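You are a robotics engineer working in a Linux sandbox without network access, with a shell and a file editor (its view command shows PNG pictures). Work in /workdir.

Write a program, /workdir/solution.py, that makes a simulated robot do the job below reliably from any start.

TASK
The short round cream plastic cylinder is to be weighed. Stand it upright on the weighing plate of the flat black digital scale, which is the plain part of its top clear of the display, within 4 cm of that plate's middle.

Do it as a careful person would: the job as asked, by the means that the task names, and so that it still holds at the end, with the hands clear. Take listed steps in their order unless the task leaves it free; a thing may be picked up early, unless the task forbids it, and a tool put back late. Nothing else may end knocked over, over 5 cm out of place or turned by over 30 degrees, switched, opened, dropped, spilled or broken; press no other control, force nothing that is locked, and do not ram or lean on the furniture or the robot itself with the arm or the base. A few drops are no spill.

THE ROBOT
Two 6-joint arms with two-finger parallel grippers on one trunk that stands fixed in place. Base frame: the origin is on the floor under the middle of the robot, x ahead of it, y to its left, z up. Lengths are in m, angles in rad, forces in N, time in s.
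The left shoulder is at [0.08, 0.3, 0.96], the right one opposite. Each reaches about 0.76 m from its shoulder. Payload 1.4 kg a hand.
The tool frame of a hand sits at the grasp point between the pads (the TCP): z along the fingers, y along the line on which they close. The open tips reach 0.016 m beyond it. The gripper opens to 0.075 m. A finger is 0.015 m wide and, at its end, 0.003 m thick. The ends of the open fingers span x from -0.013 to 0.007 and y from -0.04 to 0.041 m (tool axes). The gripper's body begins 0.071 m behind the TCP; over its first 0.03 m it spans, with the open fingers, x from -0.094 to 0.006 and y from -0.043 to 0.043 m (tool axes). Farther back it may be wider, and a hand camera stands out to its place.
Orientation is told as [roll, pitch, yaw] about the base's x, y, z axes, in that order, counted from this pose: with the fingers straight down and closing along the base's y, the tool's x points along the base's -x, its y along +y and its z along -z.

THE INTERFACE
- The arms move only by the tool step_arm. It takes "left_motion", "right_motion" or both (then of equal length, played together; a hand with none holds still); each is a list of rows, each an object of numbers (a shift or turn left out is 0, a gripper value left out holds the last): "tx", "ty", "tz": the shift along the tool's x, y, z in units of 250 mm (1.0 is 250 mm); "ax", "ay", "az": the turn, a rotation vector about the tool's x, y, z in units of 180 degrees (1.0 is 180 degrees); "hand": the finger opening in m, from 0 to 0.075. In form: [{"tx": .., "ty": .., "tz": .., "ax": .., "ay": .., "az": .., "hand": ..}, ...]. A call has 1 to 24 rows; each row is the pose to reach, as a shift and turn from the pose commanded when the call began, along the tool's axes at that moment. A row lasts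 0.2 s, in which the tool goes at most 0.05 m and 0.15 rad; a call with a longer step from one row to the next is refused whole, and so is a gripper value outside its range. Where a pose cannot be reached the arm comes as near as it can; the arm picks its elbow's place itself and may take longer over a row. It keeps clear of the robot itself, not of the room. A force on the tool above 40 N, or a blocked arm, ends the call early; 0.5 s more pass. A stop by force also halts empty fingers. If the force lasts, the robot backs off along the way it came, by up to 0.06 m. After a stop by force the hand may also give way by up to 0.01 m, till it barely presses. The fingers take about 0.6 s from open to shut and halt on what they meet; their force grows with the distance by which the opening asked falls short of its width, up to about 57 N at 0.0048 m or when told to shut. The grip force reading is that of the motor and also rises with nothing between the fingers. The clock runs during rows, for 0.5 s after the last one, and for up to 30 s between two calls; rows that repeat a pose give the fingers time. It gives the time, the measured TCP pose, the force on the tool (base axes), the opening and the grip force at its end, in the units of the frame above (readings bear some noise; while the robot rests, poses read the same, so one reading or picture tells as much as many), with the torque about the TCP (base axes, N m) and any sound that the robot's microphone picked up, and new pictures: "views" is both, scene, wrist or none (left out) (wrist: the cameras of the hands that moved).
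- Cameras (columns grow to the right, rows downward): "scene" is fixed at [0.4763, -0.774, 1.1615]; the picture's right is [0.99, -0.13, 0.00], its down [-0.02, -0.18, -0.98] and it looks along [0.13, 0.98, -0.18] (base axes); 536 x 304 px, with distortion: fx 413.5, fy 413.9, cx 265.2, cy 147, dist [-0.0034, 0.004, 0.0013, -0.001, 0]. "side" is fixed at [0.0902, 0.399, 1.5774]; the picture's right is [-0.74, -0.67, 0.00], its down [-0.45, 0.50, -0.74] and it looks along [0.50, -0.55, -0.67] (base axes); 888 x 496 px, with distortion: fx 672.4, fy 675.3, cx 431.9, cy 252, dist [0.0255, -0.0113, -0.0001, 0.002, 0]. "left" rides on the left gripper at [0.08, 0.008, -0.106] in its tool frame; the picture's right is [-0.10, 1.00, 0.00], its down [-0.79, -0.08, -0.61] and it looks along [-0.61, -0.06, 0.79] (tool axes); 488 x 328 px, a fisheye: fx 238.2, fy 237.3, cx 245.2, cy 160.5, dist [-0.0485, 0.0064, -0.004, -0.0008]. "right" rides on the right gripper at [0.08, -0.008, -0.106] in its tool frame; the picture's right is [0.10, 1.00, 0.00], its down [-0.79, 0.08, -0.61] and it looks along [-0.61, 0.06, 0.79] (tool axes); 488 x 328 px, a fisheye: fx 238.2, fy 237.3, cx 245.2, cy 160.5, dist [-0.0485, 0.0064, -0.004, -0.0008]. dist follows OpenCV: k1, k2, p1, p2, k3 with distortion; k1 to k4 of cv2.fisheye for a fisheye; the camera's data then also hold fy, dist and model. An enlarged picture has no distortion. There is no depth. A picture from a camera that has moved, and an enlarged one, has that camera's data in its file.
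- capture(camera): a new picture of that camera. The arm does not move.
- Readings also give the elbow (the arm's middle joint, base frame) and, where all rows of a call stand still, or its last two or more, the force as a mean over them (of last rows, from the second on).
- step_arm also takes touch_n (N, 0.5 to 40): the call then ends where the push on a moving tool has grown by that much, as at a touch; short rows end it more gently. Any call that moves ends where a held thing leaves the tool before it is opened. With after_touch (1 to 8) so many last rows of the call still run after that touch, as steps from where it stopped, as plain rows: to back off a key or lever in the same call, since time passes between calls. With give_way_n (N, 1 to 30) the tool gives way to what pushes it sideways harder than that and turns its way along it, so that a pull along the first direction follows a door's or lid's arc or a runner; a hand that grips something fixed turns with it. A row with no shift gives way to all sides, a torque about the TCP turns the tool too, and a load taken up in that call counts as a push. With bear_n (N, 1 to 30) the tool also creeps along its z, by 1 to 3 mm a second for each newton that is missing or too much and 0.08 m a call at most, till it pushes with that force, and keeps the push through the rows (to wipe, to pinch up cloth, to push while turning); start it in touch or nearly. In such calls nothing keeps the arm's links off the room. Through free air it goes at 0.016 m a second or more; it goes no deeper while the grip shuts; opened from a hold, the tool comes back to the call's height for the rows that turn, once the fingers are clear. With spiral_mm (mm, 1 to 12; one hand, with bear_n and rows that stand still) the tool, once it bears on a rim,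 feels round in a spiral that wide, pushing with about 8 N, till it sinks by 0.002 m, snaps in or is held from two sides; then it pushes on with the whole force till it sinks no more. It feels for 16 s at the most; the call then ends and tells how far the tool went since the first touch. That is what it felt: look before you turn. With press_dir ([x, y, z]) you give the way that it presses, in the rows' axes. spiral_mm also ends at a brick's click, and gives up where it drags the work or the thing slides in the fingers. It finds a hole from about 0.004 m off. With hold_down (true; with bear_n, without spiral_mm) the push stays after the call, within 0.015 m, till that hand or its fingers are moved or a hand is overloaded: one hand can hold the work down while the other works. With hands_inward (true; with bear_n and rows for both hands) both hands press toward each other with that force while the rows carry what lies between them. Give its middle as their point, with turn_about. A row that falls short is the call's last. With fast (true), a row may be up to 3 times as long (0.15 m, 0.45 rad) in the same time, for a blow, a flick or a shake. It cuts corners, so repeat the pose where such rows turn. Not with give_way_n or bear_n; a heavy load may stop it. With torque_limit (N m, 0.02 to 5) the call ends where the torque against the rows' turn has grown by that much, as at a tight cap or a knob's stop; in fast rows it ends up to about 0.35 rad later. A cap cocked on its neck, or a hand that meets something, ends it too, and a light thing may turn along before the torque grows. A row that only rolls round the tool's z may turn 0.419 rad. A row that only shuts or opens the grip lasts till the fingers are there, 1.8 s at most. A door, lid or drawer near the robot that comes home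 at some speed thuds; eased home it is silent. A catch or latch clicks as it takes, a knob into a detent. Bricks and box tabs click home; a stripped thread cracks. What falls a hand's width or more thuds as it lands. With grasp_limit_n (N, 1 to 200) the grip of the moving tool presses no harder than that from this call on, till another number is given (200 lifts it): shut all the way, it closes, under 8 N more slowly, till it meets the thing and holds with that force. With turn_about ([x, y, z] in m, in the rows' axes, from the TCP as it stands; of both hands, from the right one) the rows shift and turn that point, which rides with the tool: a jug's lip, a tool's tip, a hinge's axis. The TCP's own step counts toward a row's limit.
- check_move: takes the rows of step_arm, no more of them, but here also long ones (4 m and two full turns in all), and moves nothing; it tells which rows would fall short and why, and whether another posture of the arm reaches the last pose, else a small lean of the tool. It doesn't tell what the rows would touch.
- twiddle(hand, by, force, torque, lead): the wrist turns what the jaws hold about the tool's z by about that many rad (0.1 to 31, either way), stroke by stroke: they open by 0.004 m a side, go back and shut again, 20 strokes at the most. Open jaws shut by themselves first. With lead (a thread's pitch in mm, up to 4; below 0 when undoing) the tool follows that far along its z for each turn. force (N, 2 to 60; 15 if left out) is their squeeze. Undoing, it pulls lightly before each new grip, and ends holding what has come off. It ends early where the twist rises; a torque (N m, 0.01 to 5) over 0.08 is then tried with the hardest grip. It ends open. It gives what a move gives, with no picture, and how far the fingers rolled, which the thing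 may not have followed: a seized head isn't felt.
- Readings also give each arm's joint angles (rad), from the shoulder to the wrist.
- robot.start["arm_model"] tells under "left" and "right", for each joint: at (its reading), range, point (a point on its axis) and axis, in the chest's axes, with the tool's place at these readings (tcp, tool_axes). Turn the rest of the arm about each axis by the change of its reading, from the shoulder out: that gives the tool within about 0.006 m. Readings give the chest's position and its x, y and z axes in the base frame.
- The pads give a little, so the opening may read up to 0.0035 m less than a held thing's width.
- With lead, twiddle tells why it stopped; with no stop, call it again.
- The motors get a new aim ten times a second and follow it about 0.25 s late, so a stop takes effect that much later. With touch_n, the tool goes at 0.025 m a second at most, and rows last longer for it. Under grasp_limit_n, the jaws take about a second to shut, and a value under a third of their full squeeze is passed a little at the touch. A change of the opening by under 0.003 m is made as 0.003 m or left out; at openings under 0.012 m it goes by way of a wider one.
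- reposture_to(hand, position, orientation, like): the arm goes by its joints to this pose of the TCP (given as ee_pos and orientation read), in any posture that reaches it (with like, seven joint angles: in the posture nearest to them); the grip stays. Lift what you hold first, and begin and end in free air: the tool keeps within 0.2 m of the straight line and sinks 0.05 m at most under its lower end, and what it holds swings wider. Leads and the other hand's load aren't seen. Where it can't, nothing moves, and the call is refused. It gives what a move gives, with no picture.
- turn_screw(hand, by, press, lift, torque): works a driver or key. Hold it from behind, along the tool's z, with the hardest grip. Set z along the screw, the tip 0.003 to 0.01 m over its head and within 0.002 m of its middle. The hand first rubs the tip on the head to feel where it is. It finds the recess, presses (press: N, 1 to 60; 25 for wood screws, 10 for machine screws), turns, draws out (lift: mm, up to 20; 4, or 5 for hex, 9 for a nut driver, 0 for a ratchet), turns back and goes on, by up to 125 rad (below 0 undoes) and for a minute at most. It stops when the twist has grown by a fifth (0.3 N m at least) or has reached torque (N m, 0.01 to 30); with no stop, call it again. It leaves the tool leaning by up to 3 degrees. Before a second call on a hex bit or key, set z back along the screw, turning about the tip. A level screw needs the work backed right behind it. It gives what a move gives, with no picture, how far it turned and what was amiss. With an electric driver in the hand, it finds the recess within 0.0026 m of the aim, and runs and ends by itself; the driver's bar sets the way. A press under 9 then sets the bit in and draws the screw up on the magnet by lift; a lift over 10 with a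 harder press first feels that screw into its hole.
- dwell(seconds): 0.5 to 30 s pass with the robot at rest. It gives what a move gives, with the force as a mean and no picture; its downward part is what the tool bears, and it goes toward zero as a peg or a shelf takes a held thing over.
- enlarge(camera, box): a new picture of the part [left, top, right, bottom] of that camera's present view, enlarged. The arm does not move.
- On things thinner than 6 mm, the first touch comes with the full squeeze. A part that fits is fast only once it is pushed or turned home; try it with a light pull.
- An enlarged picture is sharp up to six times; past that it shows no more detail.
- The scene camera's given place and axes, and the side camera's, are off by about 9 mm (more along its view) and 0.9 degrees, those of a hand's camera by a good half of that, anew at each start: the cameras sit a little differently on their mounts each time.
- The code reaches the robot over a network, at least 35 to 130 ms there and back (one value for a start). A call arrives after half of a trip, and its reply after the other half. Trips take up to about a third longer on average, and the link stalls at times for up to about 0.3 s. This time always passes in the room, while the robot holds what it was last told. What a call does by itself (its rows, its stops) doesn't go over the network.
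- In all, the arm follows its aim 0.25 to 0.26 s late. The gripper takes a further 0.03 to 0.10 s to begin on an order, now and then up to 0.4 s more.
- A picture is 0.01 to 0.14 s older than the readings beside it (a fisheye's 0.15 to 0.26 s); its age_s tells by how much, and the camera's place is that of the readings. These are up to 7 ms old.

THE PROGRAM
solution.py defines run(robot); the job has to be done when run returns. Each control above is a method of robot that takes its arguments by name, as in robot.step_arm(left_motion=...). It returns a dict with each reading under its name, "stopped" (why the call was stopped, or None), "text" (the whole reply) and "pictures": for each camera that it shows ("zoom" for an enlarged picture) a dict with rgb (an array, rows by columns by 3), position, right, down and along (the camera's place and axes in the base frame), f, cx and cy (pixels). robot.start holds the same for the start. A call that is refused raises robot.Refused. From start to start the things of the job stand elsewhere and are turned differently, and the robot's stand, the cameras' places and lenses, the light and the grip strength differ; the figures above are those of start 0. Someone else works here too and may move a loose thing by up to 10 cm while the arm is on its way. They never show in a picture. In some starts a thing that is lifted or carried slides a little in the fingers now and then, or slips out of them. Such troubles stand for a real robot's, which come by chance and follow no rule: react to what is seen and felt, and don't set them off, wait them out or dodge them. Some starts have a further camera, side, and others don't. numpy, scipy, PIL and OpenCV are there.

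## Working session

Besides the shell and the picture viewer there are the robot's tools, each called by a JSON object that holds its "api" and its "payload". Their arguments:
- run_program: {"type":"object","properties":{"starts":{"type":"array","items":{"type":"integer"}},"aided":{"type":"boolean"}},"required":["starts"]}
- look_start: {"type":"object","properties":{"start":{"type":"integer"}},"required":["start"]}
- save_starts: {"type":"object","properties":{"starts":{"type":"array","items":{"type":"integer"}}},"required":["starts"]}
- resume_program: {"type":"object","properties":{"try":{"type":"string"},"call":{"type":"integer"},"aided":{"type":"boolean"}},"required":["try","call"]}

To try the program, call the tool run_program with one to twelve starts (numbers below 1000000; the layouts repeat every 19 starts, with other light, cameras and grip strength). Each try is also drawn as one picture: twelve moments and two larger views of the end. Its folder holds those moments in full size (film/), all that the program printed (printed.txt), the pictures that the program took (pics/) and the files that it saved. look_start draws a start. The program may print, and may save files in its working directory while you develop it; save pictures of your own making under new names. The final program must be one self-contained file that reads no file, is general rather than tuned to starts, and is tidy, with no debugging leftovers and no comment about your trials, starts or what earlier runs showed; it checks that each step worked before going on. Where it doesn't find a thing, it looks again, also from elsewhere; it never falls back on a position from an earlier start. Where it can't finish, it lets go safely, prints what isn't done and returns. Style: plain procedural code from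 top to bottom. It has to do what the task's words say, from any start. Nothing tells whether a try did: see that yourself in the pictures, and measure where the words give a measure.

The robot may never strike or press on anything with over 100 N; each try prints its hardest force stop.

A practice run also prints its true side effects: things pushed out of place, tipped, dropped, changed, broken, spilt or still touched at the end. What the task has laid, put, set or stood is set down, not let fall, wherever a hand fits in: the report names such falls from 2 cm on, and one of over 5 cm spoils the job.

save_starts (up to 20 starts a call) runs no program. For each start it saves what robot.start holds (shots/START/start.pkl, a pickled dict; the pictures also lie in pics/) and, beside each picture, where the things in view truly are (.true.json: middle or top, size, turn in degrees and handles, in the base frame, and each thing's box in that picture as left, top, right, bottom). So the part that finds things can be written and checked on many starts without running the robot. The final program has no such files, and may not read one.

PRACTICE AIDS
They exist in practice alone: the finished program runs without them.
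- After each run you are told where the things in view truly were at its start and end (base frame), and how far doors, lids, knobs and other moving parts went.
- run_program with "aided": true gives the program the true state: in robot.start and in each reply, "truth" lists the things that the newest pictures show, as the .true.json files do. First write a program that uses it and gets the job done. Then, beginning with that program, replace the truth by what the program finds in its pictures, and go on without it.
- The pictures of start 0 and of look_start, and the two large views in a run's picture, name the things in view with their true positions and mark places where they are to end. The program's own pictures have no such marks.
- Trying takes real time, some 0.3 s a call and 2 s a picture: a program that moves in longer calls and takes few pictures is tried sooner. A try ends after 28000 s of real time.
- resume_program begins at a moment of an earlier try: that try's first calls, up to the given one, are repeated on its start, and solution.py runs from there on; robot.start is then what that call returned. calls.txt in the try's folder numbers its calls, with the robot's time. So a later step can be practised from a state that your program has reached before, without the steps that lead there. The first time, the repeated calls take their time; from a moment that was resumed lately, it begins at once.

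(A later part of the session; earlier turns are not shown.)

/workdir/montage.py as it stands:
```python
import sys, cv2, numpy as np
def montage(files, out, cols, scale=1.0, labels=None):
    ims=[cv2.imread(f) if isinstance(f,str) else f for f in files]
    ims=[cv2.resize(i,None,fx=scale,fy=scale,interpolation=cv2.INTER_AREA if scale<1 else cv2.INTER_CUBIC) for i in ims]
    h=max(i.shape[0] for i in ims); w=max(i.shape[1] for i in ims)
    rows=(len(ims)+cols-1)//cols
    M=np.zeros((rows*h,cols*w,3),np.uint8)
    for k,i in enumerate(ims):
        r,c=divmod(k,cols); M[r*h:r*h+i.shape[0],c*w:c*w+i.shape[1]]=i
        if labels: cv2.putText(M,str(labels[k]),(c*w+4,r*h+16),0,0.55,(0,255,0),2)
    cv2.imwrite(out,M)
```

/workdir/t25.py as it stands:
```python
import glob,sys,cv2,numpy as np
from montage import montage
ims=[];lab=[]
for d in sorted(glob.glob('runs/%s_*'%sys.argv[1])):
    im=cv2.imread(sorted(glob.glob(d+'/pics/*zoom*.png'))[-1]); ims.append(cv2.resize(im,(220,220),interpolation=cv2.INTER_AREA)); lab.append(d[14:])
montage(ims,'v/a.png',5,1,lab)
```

View /workdir/runs/013_start1008/film.png

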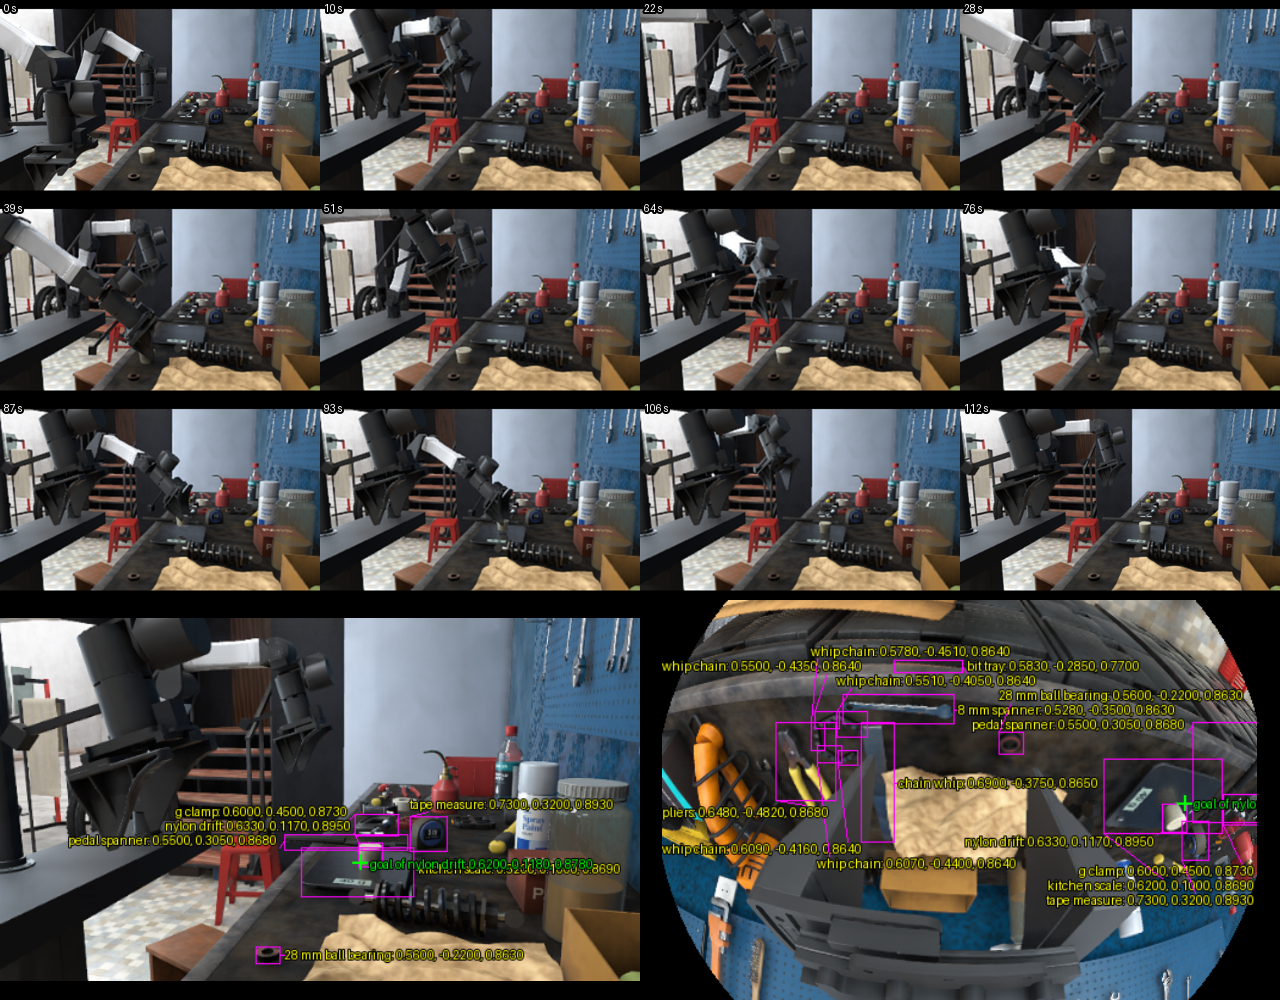

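View /workdir/v/a.png

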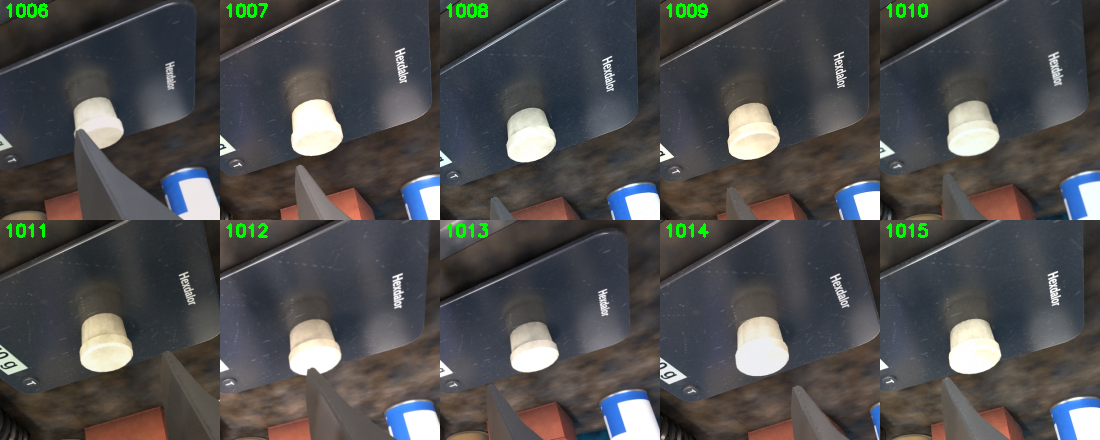

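{"api": "run_program", "payload": {"starts": [1016,1017,1018,1019,1020,1021,1022,1023,1024]}}

```text
start 1016: the program ran to its end; ended at 60 s after 48 calls; force stops 0; side effects: none; picture: runs/014_start1016/film.png
truly, at the start (base frame, m): nylon drift middle [0.514, -0.105, 0.878], turned 57.0 degrees; kitchen scale pan top [0.62, 0.068, 0.878], turned 0.0 degrees; pedal spanner middle [0.55, 0.255, 0.868], turned 2.0 degrees; 8 mm spanner middle [0.528, -0.4, 0.863], turned 90.0 degrees; 28 mm ball bearing middle [0.56, -0.27, 0.863], turned 0.0 degrees; adjustable spanner middle [0.545, 0.38, 0.773], turned 95.0 degrees; socket middle [0.572, -0.335, 0.773], turned 30.0 degrees; socket middle [0.56, -0.385, 0.773], turned 0.0 degrees; whip chain middle [0.551, -0.455, 0.864], turned to -0.0 degrees (shut -80.0, open 80.0); g clamp middle [0.6, 0.4, 0.873], turned 80.0 degrees; bit tray middle [0.583, -0.335, 0.77], turned 0.0 degrees; whip chain middle [0.55, -0.485, 0.864], turned to 0.0 degrees (shut -80.0, open 80.0); whip chain middle [0.609, -0.466, 0.864], turned to 0.0 degrees (shut -80.0, open 80.0); whip chain middle [0.578, -0.501, 0.864], turned to -0.0 degrees (shut -80.0, open 80.0); whip chain middle [0.607, -0.49, 0.864], turned to -0.0 degrees (shut -80.0, open 80.0); bit tray middle [0.583, -0.115, 0.77], turned 0.0 degrees
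truly, at the end (base frame, m): nylon drift middle [0.621, 0.07, 0.895], turned 76.0 degrees; kitchen scale pan top [0.62, 0.068, 0.878], turned 0.0 degrees; pedal spanner middle [0.55, 0.255, 0.868], turned 2.0 degrees; 28 mm ball bearing middle [0.56, -0.27, 0.863], turned 0.0 degrees; 8 mm spanner middle [0.528, -0.4, 0.863], turned 90.0 degrees; g clamp middle [0.6, 0.4, 0.873], turned 80.0 degrees; whip chain middle [0.551, -0.455, 0.864], turned to -0.0 degrees (shut -80.0, open 80.0); whip chain middle [0.55, -0.485, 0.864], turned to 0.0 degrees (shut -80.0, open 80.0); whip chain middle [0.609, -0.466, 0.864], turned to 0.0 degrees (shut -80.0, open 80.0); adjustable spanner middle [0.545, 0.38, 0.773], turned 95.0 degrees; whip chain middle [0.578, -0.501, 0.864], turned to -0.0 degrees (shut -80.0, open 80.0); whip chain middle [0.607, -0.49, 0.864], turned to -0.0 degrees (shut -80.0, open 80.0); bit tray middle [0.583, -0.335, 0.77], turned 0.0 degrees; tape measure middle [0.73, 0.27, 0.893], turned 30.0 degrees; derailleur middle [0.581, 0.553, 0.881], turned 170.0 degrees; kitchen scale middle [0.62, 0.05, 0.869], turned 0.0 degrees
truly, parts that move: whip chain turns from -80 (shut) to 80 (open) degrees: -0 at the start, -0 to -0 on the way, -0 at the end; whip chain turns from -80 (shut) to 80 (open) degrees: 0 at the start, 0 to 0 on the way, 0 at the end; whip chain turns from -80 (shut) to 80 (open) degrees: 0 at the start, 0 to 0 on the way, 0 at the end; whip chain turns from -80 (shut) to 80 (open) degrees: -0 at the start, -0 to -0 on the way, -0 at the end; whip chain turns from -80 (shut) to 80 (open) degrees: -0 at the start, -0 to -0 on the way, -0 at the end; kitchen scale tare button slides from 0 (shut) to 2 (open) mm: -0 at the start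, -0 to -0 on the way, -0 at the end
The cylinder stands upright on the middle of the weighing plate.

start 1017: the program ran to its end; ended at 130 s after 99 calls; force stops 0; side effects: none; picture: runs/014_start1017/film.png
truly, at the start (base frame, m): nylon drift middle [0.551, -0.144, 0.877], turned -106.0 degrees; kitchen scale pan top [0.62, 0.118, 0.878], turned 0.0 degrees; pedal spanner middle [0.55, 0.305, 0.868], turned 2.0 degrees; 8 mm spanner middle [0.528, -0.35, 0.863], turned 90.0 degrees; 28 mm ball bearing middle [0.56, -0.22, 0.863], turned 0.0 degrees; socket middle [0.56, -0.335, 0.773], turned 0.0 degrees; bit tray middle [0.583, -0.285, 0.77], turned 0.0 degrees; adjustable spanner middle [0.545, 0.43, 0.773], turned 95.0 degrees; whip chain middle [0.609, -0.416, 0.864], turned to 0.0 degrees (shut -80.0, open 80.0); whip chain middle [0.607, -0.44, 0.864], turned to -0.0 degrees (shut -80.0, open 80.0); g clamp middle [0.6, 0.45, 0.873], turned 80.0 degrees; small tub middle [0.6, 0.165, 0.772], turned 0.0 degrees; kitchen scale middle [0.62, 0.1, 0.869], turned 0.0 degrees; pliers middle [0.648, -0.482, 0.868], turned -175.0 degrees; bit tray middle [0.583, -0.065, 0.77], turned 0.0 degrees; chain whip middle [0.69, -0.375, 0.865], turned 2.0 degrees
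truly, at the end (base frame, m): nylon drift middle [0.621, 0.12, 0.895], turned -82.0 degrees; kitchen scale pan top [0.62, 0.118, 0.878], turned 0.0 degrees; pedal spanner middle [0.55, 0.305, 0.868], turned 2.0 degrees; 8 mm spanner middle [0.528, -0.35, 0.863], turned 90.0 degrees; 28 mm ball bearing middle [0.56, -0.22, 0.863], turned 0.0 degrees; whip chain middle [0.551, -0.405, 0.864], turned to -0.0 degrees (shut -80.0, open 80.0); whip chain middle [0.55, -0.435, 0.864], turned to 0.0 degrees (shut -80.0, open 80.0); whip chain middle [0.578, -0.451, 0.864], turned to -0.0 degrees (shut -80.0, open 80.0); g clamp middle [0.6, 0.45, 0.873], turned 80.0 degrees; whip chain middle [0.607, -0.44, 0.864], turned to -0.0 degrees (shut -80.0, open 80.0); bit tray middle [0.583, -0.285, 0.77], turned 0.0 degrees; kitchen scale middle [0.62, 0.1, 0.869], turned 0.0 degrees; tape measure middle [0.73, 0.32, 0.893], turned 30.0 degrees; pliers middle [0.648, -0.482, 0.868], turned -175.0 degrees; chain whip middle [0.69, -0.375, 0.865], turned 2.0 degrees; crumpled paper middle [0.752, -0.246, 0.87], its own corners [[0.623, -0.37, 0.878], [0.889, -0.359, 0.866], [0.882, -0.123, 0.869], [0.626, -0.118, 0.877]], 87% lying open
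truly, parts that move: whip chain turns from -80 (shut) to 80 (open) degrees: 0 at the start, 0 to 0 on the way, 0 at the end; whip chain turns from -80 (shut) to 80 (open) degrees: -0 at the start, -0 to -0 on the way, -0 at the end; kitchen scale tare button slides from 0 (shut) to 2 (open) mm: -0 at the start, -0 to -0 on the way, -0 at the end; whip chain turns from -80 (shut) to 80 (open) degrees: -0 at the start, -0 to -0 on the way, -0 at the end; whip chain turns from -80 (shut) to 80 (open) degrees: -0 at the start, -0 to -0 on the way, -0 at the end; whip chain turns from -80 (shut) to 80 (open) degrees: 0 at the start, 0 to 0 on the way, 0 at the end; whip chain turns from -80 (shut) to 80 (open) degrees: -0 at the start, -0 to -0 on the way, -0 at the end; brake pad box lid turns from 0 (shut) to 150 (open) degrees: -0 at the start, -0 to -0 on the way, -0 at the end
The cylinder stands upright on the middle of the weighing plate.

start 1018: the program ran to its end; ended at 60 s after 50 calls; force stops 0; side effects: none; picture: runs/014_start1018/film.png
truly, at the start (base frame, m): nylon drift middle [0.587, -0.06, 0.877], turned -168.0 degrees; kitchen scale pan top [0.62, 0.118, 0.878], turned 0.0 degrees; pedal spanner middle [0.55, 0.305, 0.868], turned 2.0 degrees; 8 mm spanner middle [0.528, -0.35, 0.863], turned 90.0 degrees; 28 mm ball bearing middle [0.56, -0.22, 0.863], turned 0.0 degrees; socket middle [0.56, -0.335, 0.773], turned 0.0 degrees; whip chain middle [0.55, -0.435, 0.864], turned to 0.0 degrees (shut -80.0, open 80.0); bit tray middle [0.583, -0.285, 0.77], turned 0.0 degrees; adjustable spanner middle [0.545, 0.43, 0.773], turned 95.0 degrees; whip chain middle [0.578, -0.451, 0.864], turned to -0.0 degrees (shut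 -80.0, open 80.0); whip chain middle [0.609, -0.416, 0.864], turned to 0.0 degrees (shut -80.0, open 80.0); g clamp middle [0.6, 0.45, 0.873], turned 80.0 degrees; small tub middle [0.6, 0.165, 0.772], turned 0.0 degrees; kitchen scale middle [0.62, 0.1, 0.869], turned 0.0 degrees; pliers middle [0.648, -0.482, 0.868], turned -175.0 degrees; bit tray middle [0.583, -0.065, 0.77], turned 0.0 degrees
truly, at the end (base frame, m): nylon drift middle [0.629, 0.114, 0.895], turned -152.0 degrees; kitchen scale pan top [0.62, 0.118, 0.878], turned 0.0 degrees; pedal spanner middle [0.55, 0.305, 0.868], turned 2.0 degrees; 8 mm spanner middle [0.528, -0.35, 0.863], turned 90.0 degrees; 28 mm ball bearing middle [0.56, -0.22, 0.863], turned 0.0 degrees; whip chain middle [0.551, -0.405, 0.864], turned to -0.0 degrees (shut -80.0, open 80.0); whip chain middle [0.55, -0.435, 0.864], turned to 0.0 degrees (shut -80.0, open 80.0); whip chain middle [0.578, -0.451, 0.864], turned to -0.0 degrees (shut -80.0, open 80.0); whip chain middle [0.609, -0.416, 0.864], turned to 0.0 degrees (shut -80.0, open 80.0); g clamp middle [0.6, 0.45, 0.873], turned 80.0 degrees; whip chain middle [0.607, -0.44, 0.864], turned to -0.0 degrees (shut -80.0, open 80.0); kitchen scale middle [0.62, 0.1, 0.869], turned 0.0 degrees; tape measure middle [0.73, 0.32, 0.893], turned 30.0 degrees; pliers middle [0.648, -0.482, 0.868], turned -175.0 degrees; chain whip middle [0.69, -0.375, 0.865], turned 2.0 degrees; crumpled paper middle [0.752, -0.246, 0.87], its own corners [[0.623, -0.37, 0.878], [0.889, -0.359, 0.866], [0.882, -0.123, 0.869], [0.626, -0.118, 0.877]], 87% lying open
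truly, parts that move: whip chain turns from -80 (shut) to 80 (open) degrees: 0 at the start, 0 to 0 on the way, 0 at the end; whip chain turns from -80 (shut) to 80 (open) degrees: -0 at the start, -0 to -0 on the way, -0 at the end; whip chain turns from -80 (shut) to 80 (open) degrees: 0 at the start, 0 to 0 on the way, 0 at the end; kitchen scale tare button slides from 0 (shut) to 2 (open) mm: -0 at the start, -0 to -0 on the way, -0 at the end; whip chain turns from -80 (shut) to 80 (open) degrees: -0 at the start, -0 to -0 on the way, -0 at the end; whip chain turns from -80 (shut) to 80 (open) degrees: -0 at the start, -0 to -0 on the way, -0 at the end
The cylinder stands upright on the middle of the weighing plate.

start 1019: the program ran to its end; ended at 66 s after 51 calls; force stops 0; side effects: none; picture: runs/014_start1019/film.png
truly, at the start (base frame, m): nylon drift middle [0.523, -0.135, 0.878], turned -128.0 degrees; kitchen scale pan top [0.62, 0.068, 0.878], turned 0.0 degrees; pedal spanner middle [0.55, 0.257, 0.868], turned 4.0 degrees; 8 mm spanner middle [0.528, -0.4, 0.863], turned 90.0 degrees; 28 mm ball bearing middle [0.56, -0.27, 0.863], turned 0.0 degrees; adjustable spanner middle [0.545, 0.38, 0.773], turned 95.0 degrees; g clamp middle [0.6, 0.4, 0.873], turned 80.0 degrees; bit tray middle [0.583, -0.335, 0.77], turned 0.0 degrees; whip chain middle [0.55, -0.485, 0.864], turned to 0.0 degrees (shut -80.0, open 80.0); whip chain middle [0.609, -0.466, 0.864], turned to 0.0 degrees (shut -80.0, open 80.0); whip chain middle [0.578, -0.501, 0.864], turned to -0.0 degrees (shut -80.0, open 80.0); whip chain middle [0.607, -0.49, 0.864], turned to -0.0 degrees (shut -80.0, open 80.0); bit tray middle [0.583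, -0.115, 0.77], turned 0.0 degrees; small tub middle [0.6, 0.115, 0.772], turned 0.0 degrees; derailleur middle [0.581, 0.553, 0.881], turned 170.0 degrees; upper jockey wheel middle [0.544, 0.589, 0.866], turned to -0.1 degrees (shut 0.0, open 360.0)
truly, at the end (base frame, m): nylon drift middle [0.635, 0.066, 0.895], turned -106.0 degrees; kitchen scale pan top [0.62, 0.068, 0.878], turned 0.0 degrees; pedal spanner middle [0.55, 0.257, 0.868], turned 4.0 degrees; 28 mm ball bearing middle [0.56, -0.27, 0.863], turned 0.0 degrees; 8 mm spanner middle [0.528, -0.4, 0.863], turned 90.0 degrees; g clamp middle [0.6, 0.4, 0.873], turned 80.0 degrees; whip chain middle [0.551, -0.455, 0.864], turned to -0.0 degrees (shut -80.0, open 80.0); whip chain middle [0.55, -0.485, 0.864], turned to 0.0 degrees (shut -80.0, open 80.0); whip chain middle [0.609, -0.466, 0.864], turned to 0.0 degrees (shut -80.0, open 80.0); whip chain middle [0.578, -0.501, 0.864], turned to -0.0 degrees (shut -80.0, open 80.0); whip chain middle [0.607, -0.49, 0.864], turned to -0.0 degrees (shut -80.0, open 80.0); bit tray middle [0.583, -0.335, 0.77], turned 0.0 degrees; tape measure middle [0.73, 0.27, 0.893], turned 30.0 degrees; derailleur middle [0.581, 0.553, 0.881], turned 170.0 degrees; kitchen scale middle [0.62, 0.05, 0.869], turned 0.0 degrees; chain whip middle [0.69, -0.425, 0.865], turned 2.0 degrees
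truly, parts that move: whip chain turns from -80 (shut) to 80 (open) degrees: 0 at the start, 0 to 0 on the way, 0 at the end; whip chain turns from -80 (shut) to 80 (open) degrees: 0 at the start, 0 to 0 on the way, 0 at the end; whip chain turns from -80 (shut) to 80 (open) degrees: -0 at the start, -0 to -0 on the way, -0 at the end; whip chain turns from -80 (shut) to 80 (open) degrees: -0 at the start, -0 to -0 on the way, -0 at the end; upper jockey wheel turns from 0 (shut) to 360 (open) degrees: -0.1 at the start, -0.1 to -0.1 on the way, -0.1 at the end; kitchen scale tare button slides from 0 (shut) to 2 (open) mm: -0 at the start, -0 to -0 on the way, -0 at the end; whip chain turns from -80 (shut) to 80 (open) degrees: -0 at the start, -0 to -0 on the way, -0 at the end; brake pad box lid turns from 0 (shut) to 150 (open) degrees: -0 at the start, -0 to -0 on the way, -0 at the end
The cylinder stands upright on the middle of the weighing plate.

start 1020: the program ran to its end; ended at 59 s after 48 calls; force stops 0; side effects: none; picture: runs/014_start1020/film.png
truly, at the start (base frame, m): nylon drift middle [0.518, -0.068, 0.878], turned 4.0 degrees; kitchen scale pan top [0.62, 0.118, 0.878], turned 0.0 degrees; pedal spanner middle [0.55, 0.305, 0.868], turned 2.0 degrees; 8 mm spanner middle [0.528, -0.35, 0.863], turned 90.0 degrees; 28 mm ball bearing middle [0.56, -0.22, 0.863], turned 0.0 degrees; whip chain middle [0.551, -0.405, 0.864], turned to -0.0 degrees (shut -80.0, open 80.0); socket middle [0.56, -0.335, 0.773], turned 0.0 degrees; whip chain middle [0.55, -0.435, 0.864], turned to 0.0 degrees (shut -80.0, open 80.0); socket middle [0.572, -0.285, 0.773], turned 30.0 degrees; bit tray middle [0.583, -0.285,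 0.77], turned 0.0 degrees; adjustable spanner middle [0.545, 0.43, 0.773], turned 95.0 degrees; whip chain middle [0.578, -0.451, 0.864], turned to -0.0 degrees (shut -80.0, open 80.0); whip chain middle [0.609, -0.416, 0.864], turned to 0.0 degrees (shut -80.0, open 80.0); whip chain middle [0.607, -0.44, 0.864], turned to -0.0 degrees (shut -80.0, open 80.0); g clamp middle [0.6, 0.45, 0.873], turned 80.0 degrees; socket middle [0.56, -0.125, 0.773], turned 0.0 degrees
truly, at the end (base frame, m): nylon drift middle [0.622, 0.117, 0.895], turned 26.0 degrees; kitchen scale pan top [0.62, 0.118, 0.878], turned 0.0 degrees; pedal spanner middle [0.55, 0.305, 0.868], turned 2.0 degrees; 8 mm spanner middle [0.528, -0.35, 0.863], turned 90.0 degrees; 28 mm ball bearing middle [0.56, -0.22, 0.863], turned 0.0 degrees; whip chain middle [0.551, -0.405, 0.864], turned to -0.0 degrees (shut -80.0, open 80.0); whip chain middle [0.55, -0.435, 0.864], turned to 0.0 degrees (shut -80.0, open 80.0); whip chain middle [0.578, -0.451, 0.864], turned to -0.0 degrees (shut -80.0, open 80.0); whip chain middle [0.609, -0.416, 0.864], turned to 0.0 degrees (shut -80.0, open 80.0); g clamp middle [0.6, 0.45, 0.873], turned 80.0 degrees; whip chain middle [0.607, -0.44, 0.864], turned to -0.0 degrees (shut -80.0, open 80.0); kitchen scale middle [0.62, 0.1, 0.869], turned 0.0 degrees; bit tray middle [0.583, -0.285, 0.77], turned 0.0 degrees; adjustable spanner middle [0.545, 0.43, 0.773], turned 95.0 degrees; tape measure middle [0.73, 0.32, 0.893], turned 30.0 degrees; pliers middle [0.648, -0.482, 0.868], turned -175.0 degrees
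truly, parts that move: whip chain turns from -80 (shut) to 80 (open) degrees: -0 at the start, -0 to -0 on the way, -0 at the end; whip chain turns from -80 (shut) to 80 (open) degrees: 0 at the start, 0 to 0 on the way, 0 at the end; whip chain turns from -80 (shut) to 80 (open) degrees: -0 at the start, -0 to -0 on the way, -0 at the end; whip chain turns from -80 (shut) to 80 (open) degrees: 0 at the start, 0 to 0 on the way, 0 at the end; whip chain turns from -80 (shut) to 80 (open) degrees: -0 at the start, -0 to -0 on the way, -0 at the end; kitchen scale tare button slides from 0 (shut) to 2 (open) mm: -0 at the start, -0 to -0 on the way, -0 at the end
The cylinder stands upright on the middle of the weighing plate.

start 1021: the program ran to its end; ended at 133 s after 104 calls; force stops 0; side effects: none; picture: runs/014_start1021/film.png
truly, at the start (base frame, m): nylon drift middle [0.568, -0.18, 0.878], turned 56.0 degrees; kitchen scale pan top [0.67, 0.068, 0.878], turned 0.0 degrees; pedal spanner middle [0.6, 0.255, 0.868], turned 2.0 degrees; 8 mm spanner middle [0.578, -0.4, 0.863], turned 90.0 degrees; 28 mm ball bearing middle [0.61, -0.27, 0.863], turned 0.0 degrees; adjustable spanner middle [0.595, 0.38, 0.773], turned 95.0 degrees; socket middle [0.622, -0.335, 0.773], turned 30.0 degrees; socket middle [0.61, -0.385, 0.773], turned 0.0 degrees; whip chain middle [0.601, -0.455, 0.864], turned to -0.0 degrees (shut -80.0, open 80.0); socket middle [0.634, -0.285, 0.773], turned 60.0 degrees; bit tray middle [0.633, -0.335, 0.77], turned 0.0 degrees; socket middle [0.61, -0.175, 0.773], turned 0.0 degrees; g clamp middle [0.65, 0.4, 0.873], turned 80.0 degrees; whip chain middle [0.6, -0.485, 0.864], turned to 0.0 degrees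 (shut -80.0, open 80.0); socket middle [0.622, -0.125, 0.773], turned 30.0 degrees; whip chain middle [0.628, -0.501, 0.864], turned to -0.0 degrees (shut -80.0, open 80.0)
truly, at the end (base frame, m): nylon drift middle [0.677, 0.068, 0.895], turned 78.0 degrees; kitchen scale pan top [0.67, 0.068, 0.878], turned 0.0 degrees; pedal spanner middle [0.6, 0.255, 0.868], turned 2.0 degrees; 8 mm spanner middle [0.578, -0.4, 0.863], turned 90.0 degrees; 28 mm ball bearing middle [0.61, -0.27, 0.863], turned 0.0 degrees; whip chain middle [0.601, -0.455, 0.864], turned to -0.0 degrees (shut -80.0, open 80.0); g clamp middle [0.65, 0.4, 0.873], turned 80.0 degrees; whip chain middle [0.6, -0.485, 0.864], turned to 0.0 degrees (shut -80.0, open 80.0); adjustable spanner middle [0.595, 0.38, 0.773], turned 95.0 degrees; whip chain middle [0.628, -0.501, 0.864], turned to -0.0 degrees (shut -80.0, open 80.0); whip chain middle [0.659, -0.466, 0.864], turned to 0.0 degrees (shut -80.0, open 80.0); whip chain middle [0.657, -0.49, 0.864], turned to -0.0 degrees (shut -80.0, open 80.0); bit tray middle [0.633, -0.335, 0.77], turned 0.0 degrees; derailleur middle [0.631, 0.553, 0.881], turned 170.0 degrees; tape measure middle [0.78, 0.27, 0.893], turned 30.0 degrees; kitchen scale middle [0.67, 0.05, 0.869], turned 0.0 degrees
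truly, parts that move: whip chain turns from -80 (shut) to 80 (open) degrees: -0 at the start, -0 to -0 on the way, -0 at the end; whip chain turns from -80 (shut) to 80 (open) degrees: 0 at the start, 0 to 0 on the way, 0 at the end; whip chain turns from -80 (shut) to 80 (open) degrees: -0 at the start, -0 to -0 on the way, -0 at the end; whip chain turns from -80 (shut) to 80 (open) degrees: 0 at the start, 0 to 0 on the way, 0 at the end; whip chain turns from -80 (shut) to 80 (open) degrees: -0 at the start, -0 to -0 on the way, -0 at the end; kitchen scale tare button slides from 0 (shut) to 2 (open) mm: -0 at the start, -0 to -0 on the way, -0 at the end; whip chain turns from -80 (shut) to 80 (open) degrees: -0 at the start, -0 to -0 on the way, -0 at the end; brake pad box lid turns from 0 (shut) to 150 (open) degrees: -0 at the start, -0 to -0 on the way, -0 at the end
The cylinder stands upright on the middle of the weighing plate.

start 1022: the program ran to its end; ended at 150 s after 121 calls; force stops 0; side effects: none; picture: runs/014_start1022/film.png
truly, at the start (base frame, m): nylon drift middle [0.55, -0.2, 0.877], turned -137.0 degrees; kitchen scale pan top [0.62, 0.068, 0.878], turned 0.0 degrees; pedal spanner middle [0.55, 0.255, 0.868], turned 2.0 degrees; 8 mm spanner middle [0.528, -0.4, 0.863], turned 90.0 degrees; 28 mm ball bearing middle [0.56, -0.27, 0.863], turned 0.0 degrees; adjustable spanner middle [0.545, 0.38, 0.773], turned 95.0 degrees; socket middle [0.572, -0.335, 0.773], turned 30.0 degrees; socket middle [0.56, -0.385, 0.773], turned 0.0 degrees; whip chain middle [0.551, -0.455, 0.864], turned to -0.0 degrees (shut -80.0, open 80.0); g clamp middle [0.6, 0.4, 0.873], turned 80.0 degrees; bit tray middle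 [0.583, -0.335, 0.77], turned 0.0 degrees; whip chain middle [0.55, -0.485, 0.864], turned to 0.0 degrees (shut -80.0, open 80.0); whip chain middle [0.609, -0.466, 0.864], turned to 0.0 degrees (shut -80.0, open 80.0); whip chain middle [0.578, -0.501, 0.864], turned to -0.0 degrees (shut -80.0, open 80.0); whip chain middle [0.607, -0.49, 0.864], turned to -0.0 degrees (shut -80.0, open 80.0); bit tray middle [0.583, -0.115, 0.77], turned 0.0 degrees
truly, at the end (base frame, m): nylon drift middle [0.633, 0.068, 0.895], turned -114.0 degrees; kitchen scale pan top [0.62, 0.068, 0.878], turned 0.0 degrees; pedal spanner middle [0.55, 0.255, 0.868], turned 2.0 degrees; 28 mm ball bearing middle [0.56, -0.27, 0.863], turned 0.0 degrees; 8 mm spanner middle [0.528, -0.4, 0.863], turned 90.0 degrees; g clamp middle [0.6, 0.4, 0.873], turned 80.0 degrees; whip chain middle [0.551, -0.455, 0.864], turned to -0.0 degrees (shut -80.0, open 80.0); whip chain middle [0.55, -0.485, 0.864], turned to 0.0 degrees (shut -80.0, open 80.0); whip chain middle [0.609, -0.466, 0.864], turned to 0.0 degrees (shut -80.0, open 80.0); whip chain middle [0.578, -0.501, 0.864], turned to -0.0 degrees (shut -80.0, open 80.0); whip chain middle [0.607, -0.49, 0.864], turned to -0.0 degrees (shut -80.0, open 80.0); bit tray middle [0.583, -0.335, 0.77], turned 0.0 degrees; tape measure middle [0.73, 0.27, 0.893], turned 30.0 degrees; derailleur middle [0.581, 0.553, 0.881], turned 170.0 degrees; kitchen scale middle [0.62, 0.05, 0.869], turned 0.0 degrees; chain whip middle [0.69, -0.425, 0.865], turned 2.0 degrees
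truly, parts that move: whip chain turns from -80 (shut) to 80 (open) degrees: -0 at the start, -0 to -0 on the way, -0 at the end; whip chain turns from -80 (shut) to 80 (open) degrees: 0 at the start, 0 to 0 on the way, 0 at the end; whip chain turns from -80 (shut) to 80 (open) degrees: 0 at the start, 0 to 0 on the way, 0 at the end; whip chain turns from -80 (shut) to 80 (open) degrees: -0 at the start, -0 to -0 on the way, -0 at the end; whip chain turns from -80 (shut) to 80 (open) degrees: -0 at the start, -0 to -0 on the way, -0 at the end; kitchen scale tare button slides from 0 (shut) to 2 (open) mm: -0 at the start, -0 to -0 on the way, -0 at the end; whip chain turns from -80 (shut) to 80 (open) degrees: -0 at the start, -0 to -0 on the way, -0 at the end; upper jockey wheel turns from 0 (shut) to 360 (open) degrees: -0.1 at the start, -0.1 to -0.1 on the way, -0.1 at the end
The cylinder stands upright on the middle of the weighing plate.

start 1023: the program ran to its end; ended at 68 s after 53 calls; force stops 0; side effects: none; picture: runs/014_start1023/film.png
truly, at the start (base frame, m): nylon drift middle [0.566, -0.119, 0.878], turned 97.0 degrees; kitchen scale pan top [0.67, 0.068, 0.878], turned 0.0 degrees; pedal spanner middle [0.6, 0.255, 0.868], turned 2.0 degrees; 8 mm spanner middle [0.578, -0.4, 0.863], turned 90.0 degrees; 28 mm ball bearing middle [0.61, -0.27, 0.863], turned 0.0 degrees; adjustable spanner middle [0.595, 0.38, 0.773], turned 95.0 degrees; socket middle [0.622, -0.335, 0.773], turned 30.0 degrees; socket middle [0.61, -0.385, 0.773], turned 0.0 degrees; socket middle [0.634, -0.285, 0.773], turned 60.0 degrees; bit tray middle [0.633, -0.335, 0.77], turned 0.0 degrees; g clamp middle [0.65, 0.4, 0.873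], turned 80.0 degrees; socket middle [0.61, -0.175, 0.773], turned 0.0 degrees; whip chain middle [0.6, -0.485, 0.864], turned to 0.0 degrees (shut -80.0, open 80.0); whip chain middle [0.628, -0.501, 0.864], turned to -0.0 degrees (shut -80.0, open 80.0); socket middle [0.622, -0.125, 0.773], turned 30.0 degrees; whip chain middle [0.659, -0.466, 0.864], turned to 0.0 degrees (shut -80.0, open 80.0)
truly, at the end (base frame, m): nylon drift middle [0.683, 0.066, 0.895], turned 117.0 degrees; kitchen scale pan top [0.67, 0.068, 0.878], turned 0.0 degrees; pedal spanner middle [0.6, 0.255, 0.868], turned 2.0 degrees; 8 mm spanner middle [0.578, -0.4, 0.863], turned 90.0 degrees; 28 mm ball bearing middle [0.61, -0.27, 0.863], turned 0.0 degrees; whip chain middle [0.601, -0.455, 0.864], turned to -0.0 degrees (shut -80.0, open 80.0); g clamp middle [0.65, 0.4, 0.873], turned 80.0 degrees; whip chain middle [0.6, -0.485, 0.864], turned to 0.0 degrees (shut -80.0, open 80.0); adjustable spanner middle [0.595, 0.38, 0.773], turned 95.0 degrees; whip chain middle [0.659, -0.466, 0.864], turned to 0.0 degrees (shut -80.0, open 80.0); whip chain middle [0.628, -0.501, 0.864], turned to -0.0 degrees (shut -80.0, open 80.0); whip chain middle [0.657, -0.49, 0.864], turned to -0.0 degrees (shut -80.0, open 80.0); bit tray middle [0.633, -0.335, 0.77], turned 0.0 degrees; derailleur middle [0.631, 0.553, 0.881], turned 170.0 degrees; upper jockey wheel middle [0.594, 0.589, 0.866], turned to -0.1 degrees (shut 0.0, open 360.0); tape measure middle [0.78, 0.27, 0.893], turned 30.0 degrees
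truly, parts that move: whip chain turns from -80 (shut) to 80 (open) degrees: 0 at the start, 0 to 0 on the way, 0 at the end; whip chain turns from -80 (shut) to 80 (open) degrees: -0 at the start, -0 to -0 on the way, -0 at the end; whip chain turns from -80 (shut) to 80 (open) degrees: 0 at the start, 0 to 0 on the way, 0 at the end; whip chain turns from -80 (shut) to 80 (open) degrees: -0 at the start, -0 to -0 on the way, -0 at the end; kitchen scale tare button slides from 0 (shut) to 2 (open) mm: -0 at the start, -0 to -0 on the way, -0 at the end; whip chain turns from -80 (shut) to 80 (open) degrees: -0 at the start, -0 to -0 on the way, -0 at the end; brake pad box lid turns from 0 (shut) to 150 (open) degrees: -0 at the start, -0 to -0 on the way, -0 at the end; upper jockey wheel turns from 0 (shut) to 360 (open) degrees: -0.1 at the start, -0.1 to -0.1 on the way, -0.1 at the end
The cylinder stands upright on the middle of the weighing plate.

start 1024: the program ran to its end; ended at 59 s after 45 calls; force stops 0; side effects: none; picture: runs/014_start1024/film.png
truly, at the start (base frame, m): nylon drift middle [0.567, -0.049, 0.878], turned 29.0 degrees; kitchen scale pan top [0.67, 0.168, 0.878], turned 0.0 degrees; pedal spanner middle [0.6, 0.355, 0.868], turned 2.0 degrees; 8 mm spanner middle [0.578, -0.3, 0.863], turned 90.0 degrees; whip chain middle [0.601, -0.355, 0.864], turned to -0.0 degrees (shut -80.0, open 80.0); whip chain middle [0.6, -0.385, 0.864], turned to 0.0 degrees (shut -80.0, open 80.0); socket middle [0.61, -0.285, 0.773], turned 0.0 degrees; whip chain middle [0.628, -0.401, 0.864], turned to -0.0 degrees (shut -80.0, open 80.0); 28 mm ball bearing middle [0.61, -0.17, 0.863], turned 0.0 degrees; socket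 middle [0.622, -0.235, 0.773], turned 30.0 degrees; whip chain middle [0.659, -0.366, 0.864], turned to 0.0 degrees (shut -80.0, open 80.0); bit tray middle [0.633, -0.235, 0.77], turned 0.0 degrees; whip chain middle [0.657, -0.39, 0.864], turned to -0.0 degrees (shut -80.0, open 80.0); socket middle [0.634, -0.185, 0.773], turned 60.0 degrees; small tub middle [0.65, 0.215, 0.772], turned 0.0 degrees; adjustable spanner middle [0.595, 0.48, 0.773], turned 95.0 degrees
truly, at the end (base frame, m): nylon drift middle [0.676, 0.166, 0.895], turned 51.0 degrees; kitchen scale pan top [0.67, 0.168, 0.878], turned 0.0 degrees; pedal spanner middle [0.6, 0.355, 0.868], turned 2.0 degrees; 8 mm spanner middle [0.578, -0.3, 0.863], turned 90.0 degrees; whip chain middle [0.601, -0.355, 0.864], turned to -0.0 degrees (shut -80.0, open 80.0); whip chain middle [0.6, -0.385, 0.864], turned to 0.0 degrees (shut -80.0, open 80.0); whip chain middle [0.628, -0.401, 0.864], turned to -0.0 degrees (shut -80.0, open 80.0); 28 mm ball bearing middle [0.61, -0.17, 0.863], turned 0.0 degrees; whip chain middle [0.659, -0.366, 0.864], turned to 0.0 degrees (shut -80.0, open 80.0); whip chain middle [0.657, -0.39, 0.864], turned to -0.0 degrees (shut -80.0, open 80.0); kitchen scale middle [0.67, 0.15, 0.869], turned 0.0 degrees; g clamp middle [0.65, 0.5, 0.873], turned 80.0 degrees; pliers middle [0.698, -0.432, 0.868], turned -175.0 degrees; bit tray middle [0.633, -0.235, 0.77], turned 0.0 degrees; adjustable spanner middle [0.595, 0.48, 0.773], turned 95.0 degrees; chain whip middle [0.74, -0.325, 0.865], turned 2.0 degrees
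truly, parts that move: whip chain turns from -80 (shut) to 80 (open) degrees: -0 at the start, -0 to -0 on the way, -0 at the end; whip chain turns from -80 (shut) to 80 (open) degrees: 0 at the start, 0 to 0 on the way, 0 at the end; whip chain turns from -80 (shut) to 80 (open) degrees: -0 at the start, -0 to -0 on the way, -0 at the end; whip chain turns from -80 (shut) to 80 (open) degrees: 0 at the start, 0 to 0 on the way, 0 at the end; whip chain turns from -80 (shut) to 80 (open) degrees: -0 at the start, -0 to -0 on the way, -0 at the end; kitchen scale tare button slides from 0 (shut) to 2 (open) mm: -0 at the start, -0 to -0 on the way, -0 at the end
The cylinder stands upright on the middle of the weighing plate.
```

```bash
cd /workdir; md5sum solution.py; wc -l solution.py; python t25.py 014; ls -la v/a.png
```

```text
f5a62dc1ad92d577f6305adea1c6c6f9  solution.py
753 solution.py
-rw-r--r-- 1 agent agent 593271 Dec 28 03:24 v/a.png
```

View /workdir/v/a.png

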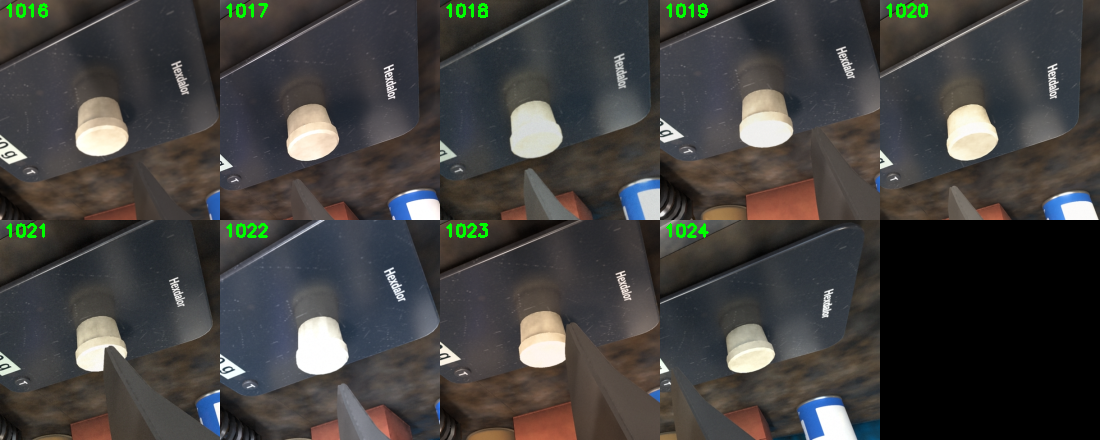

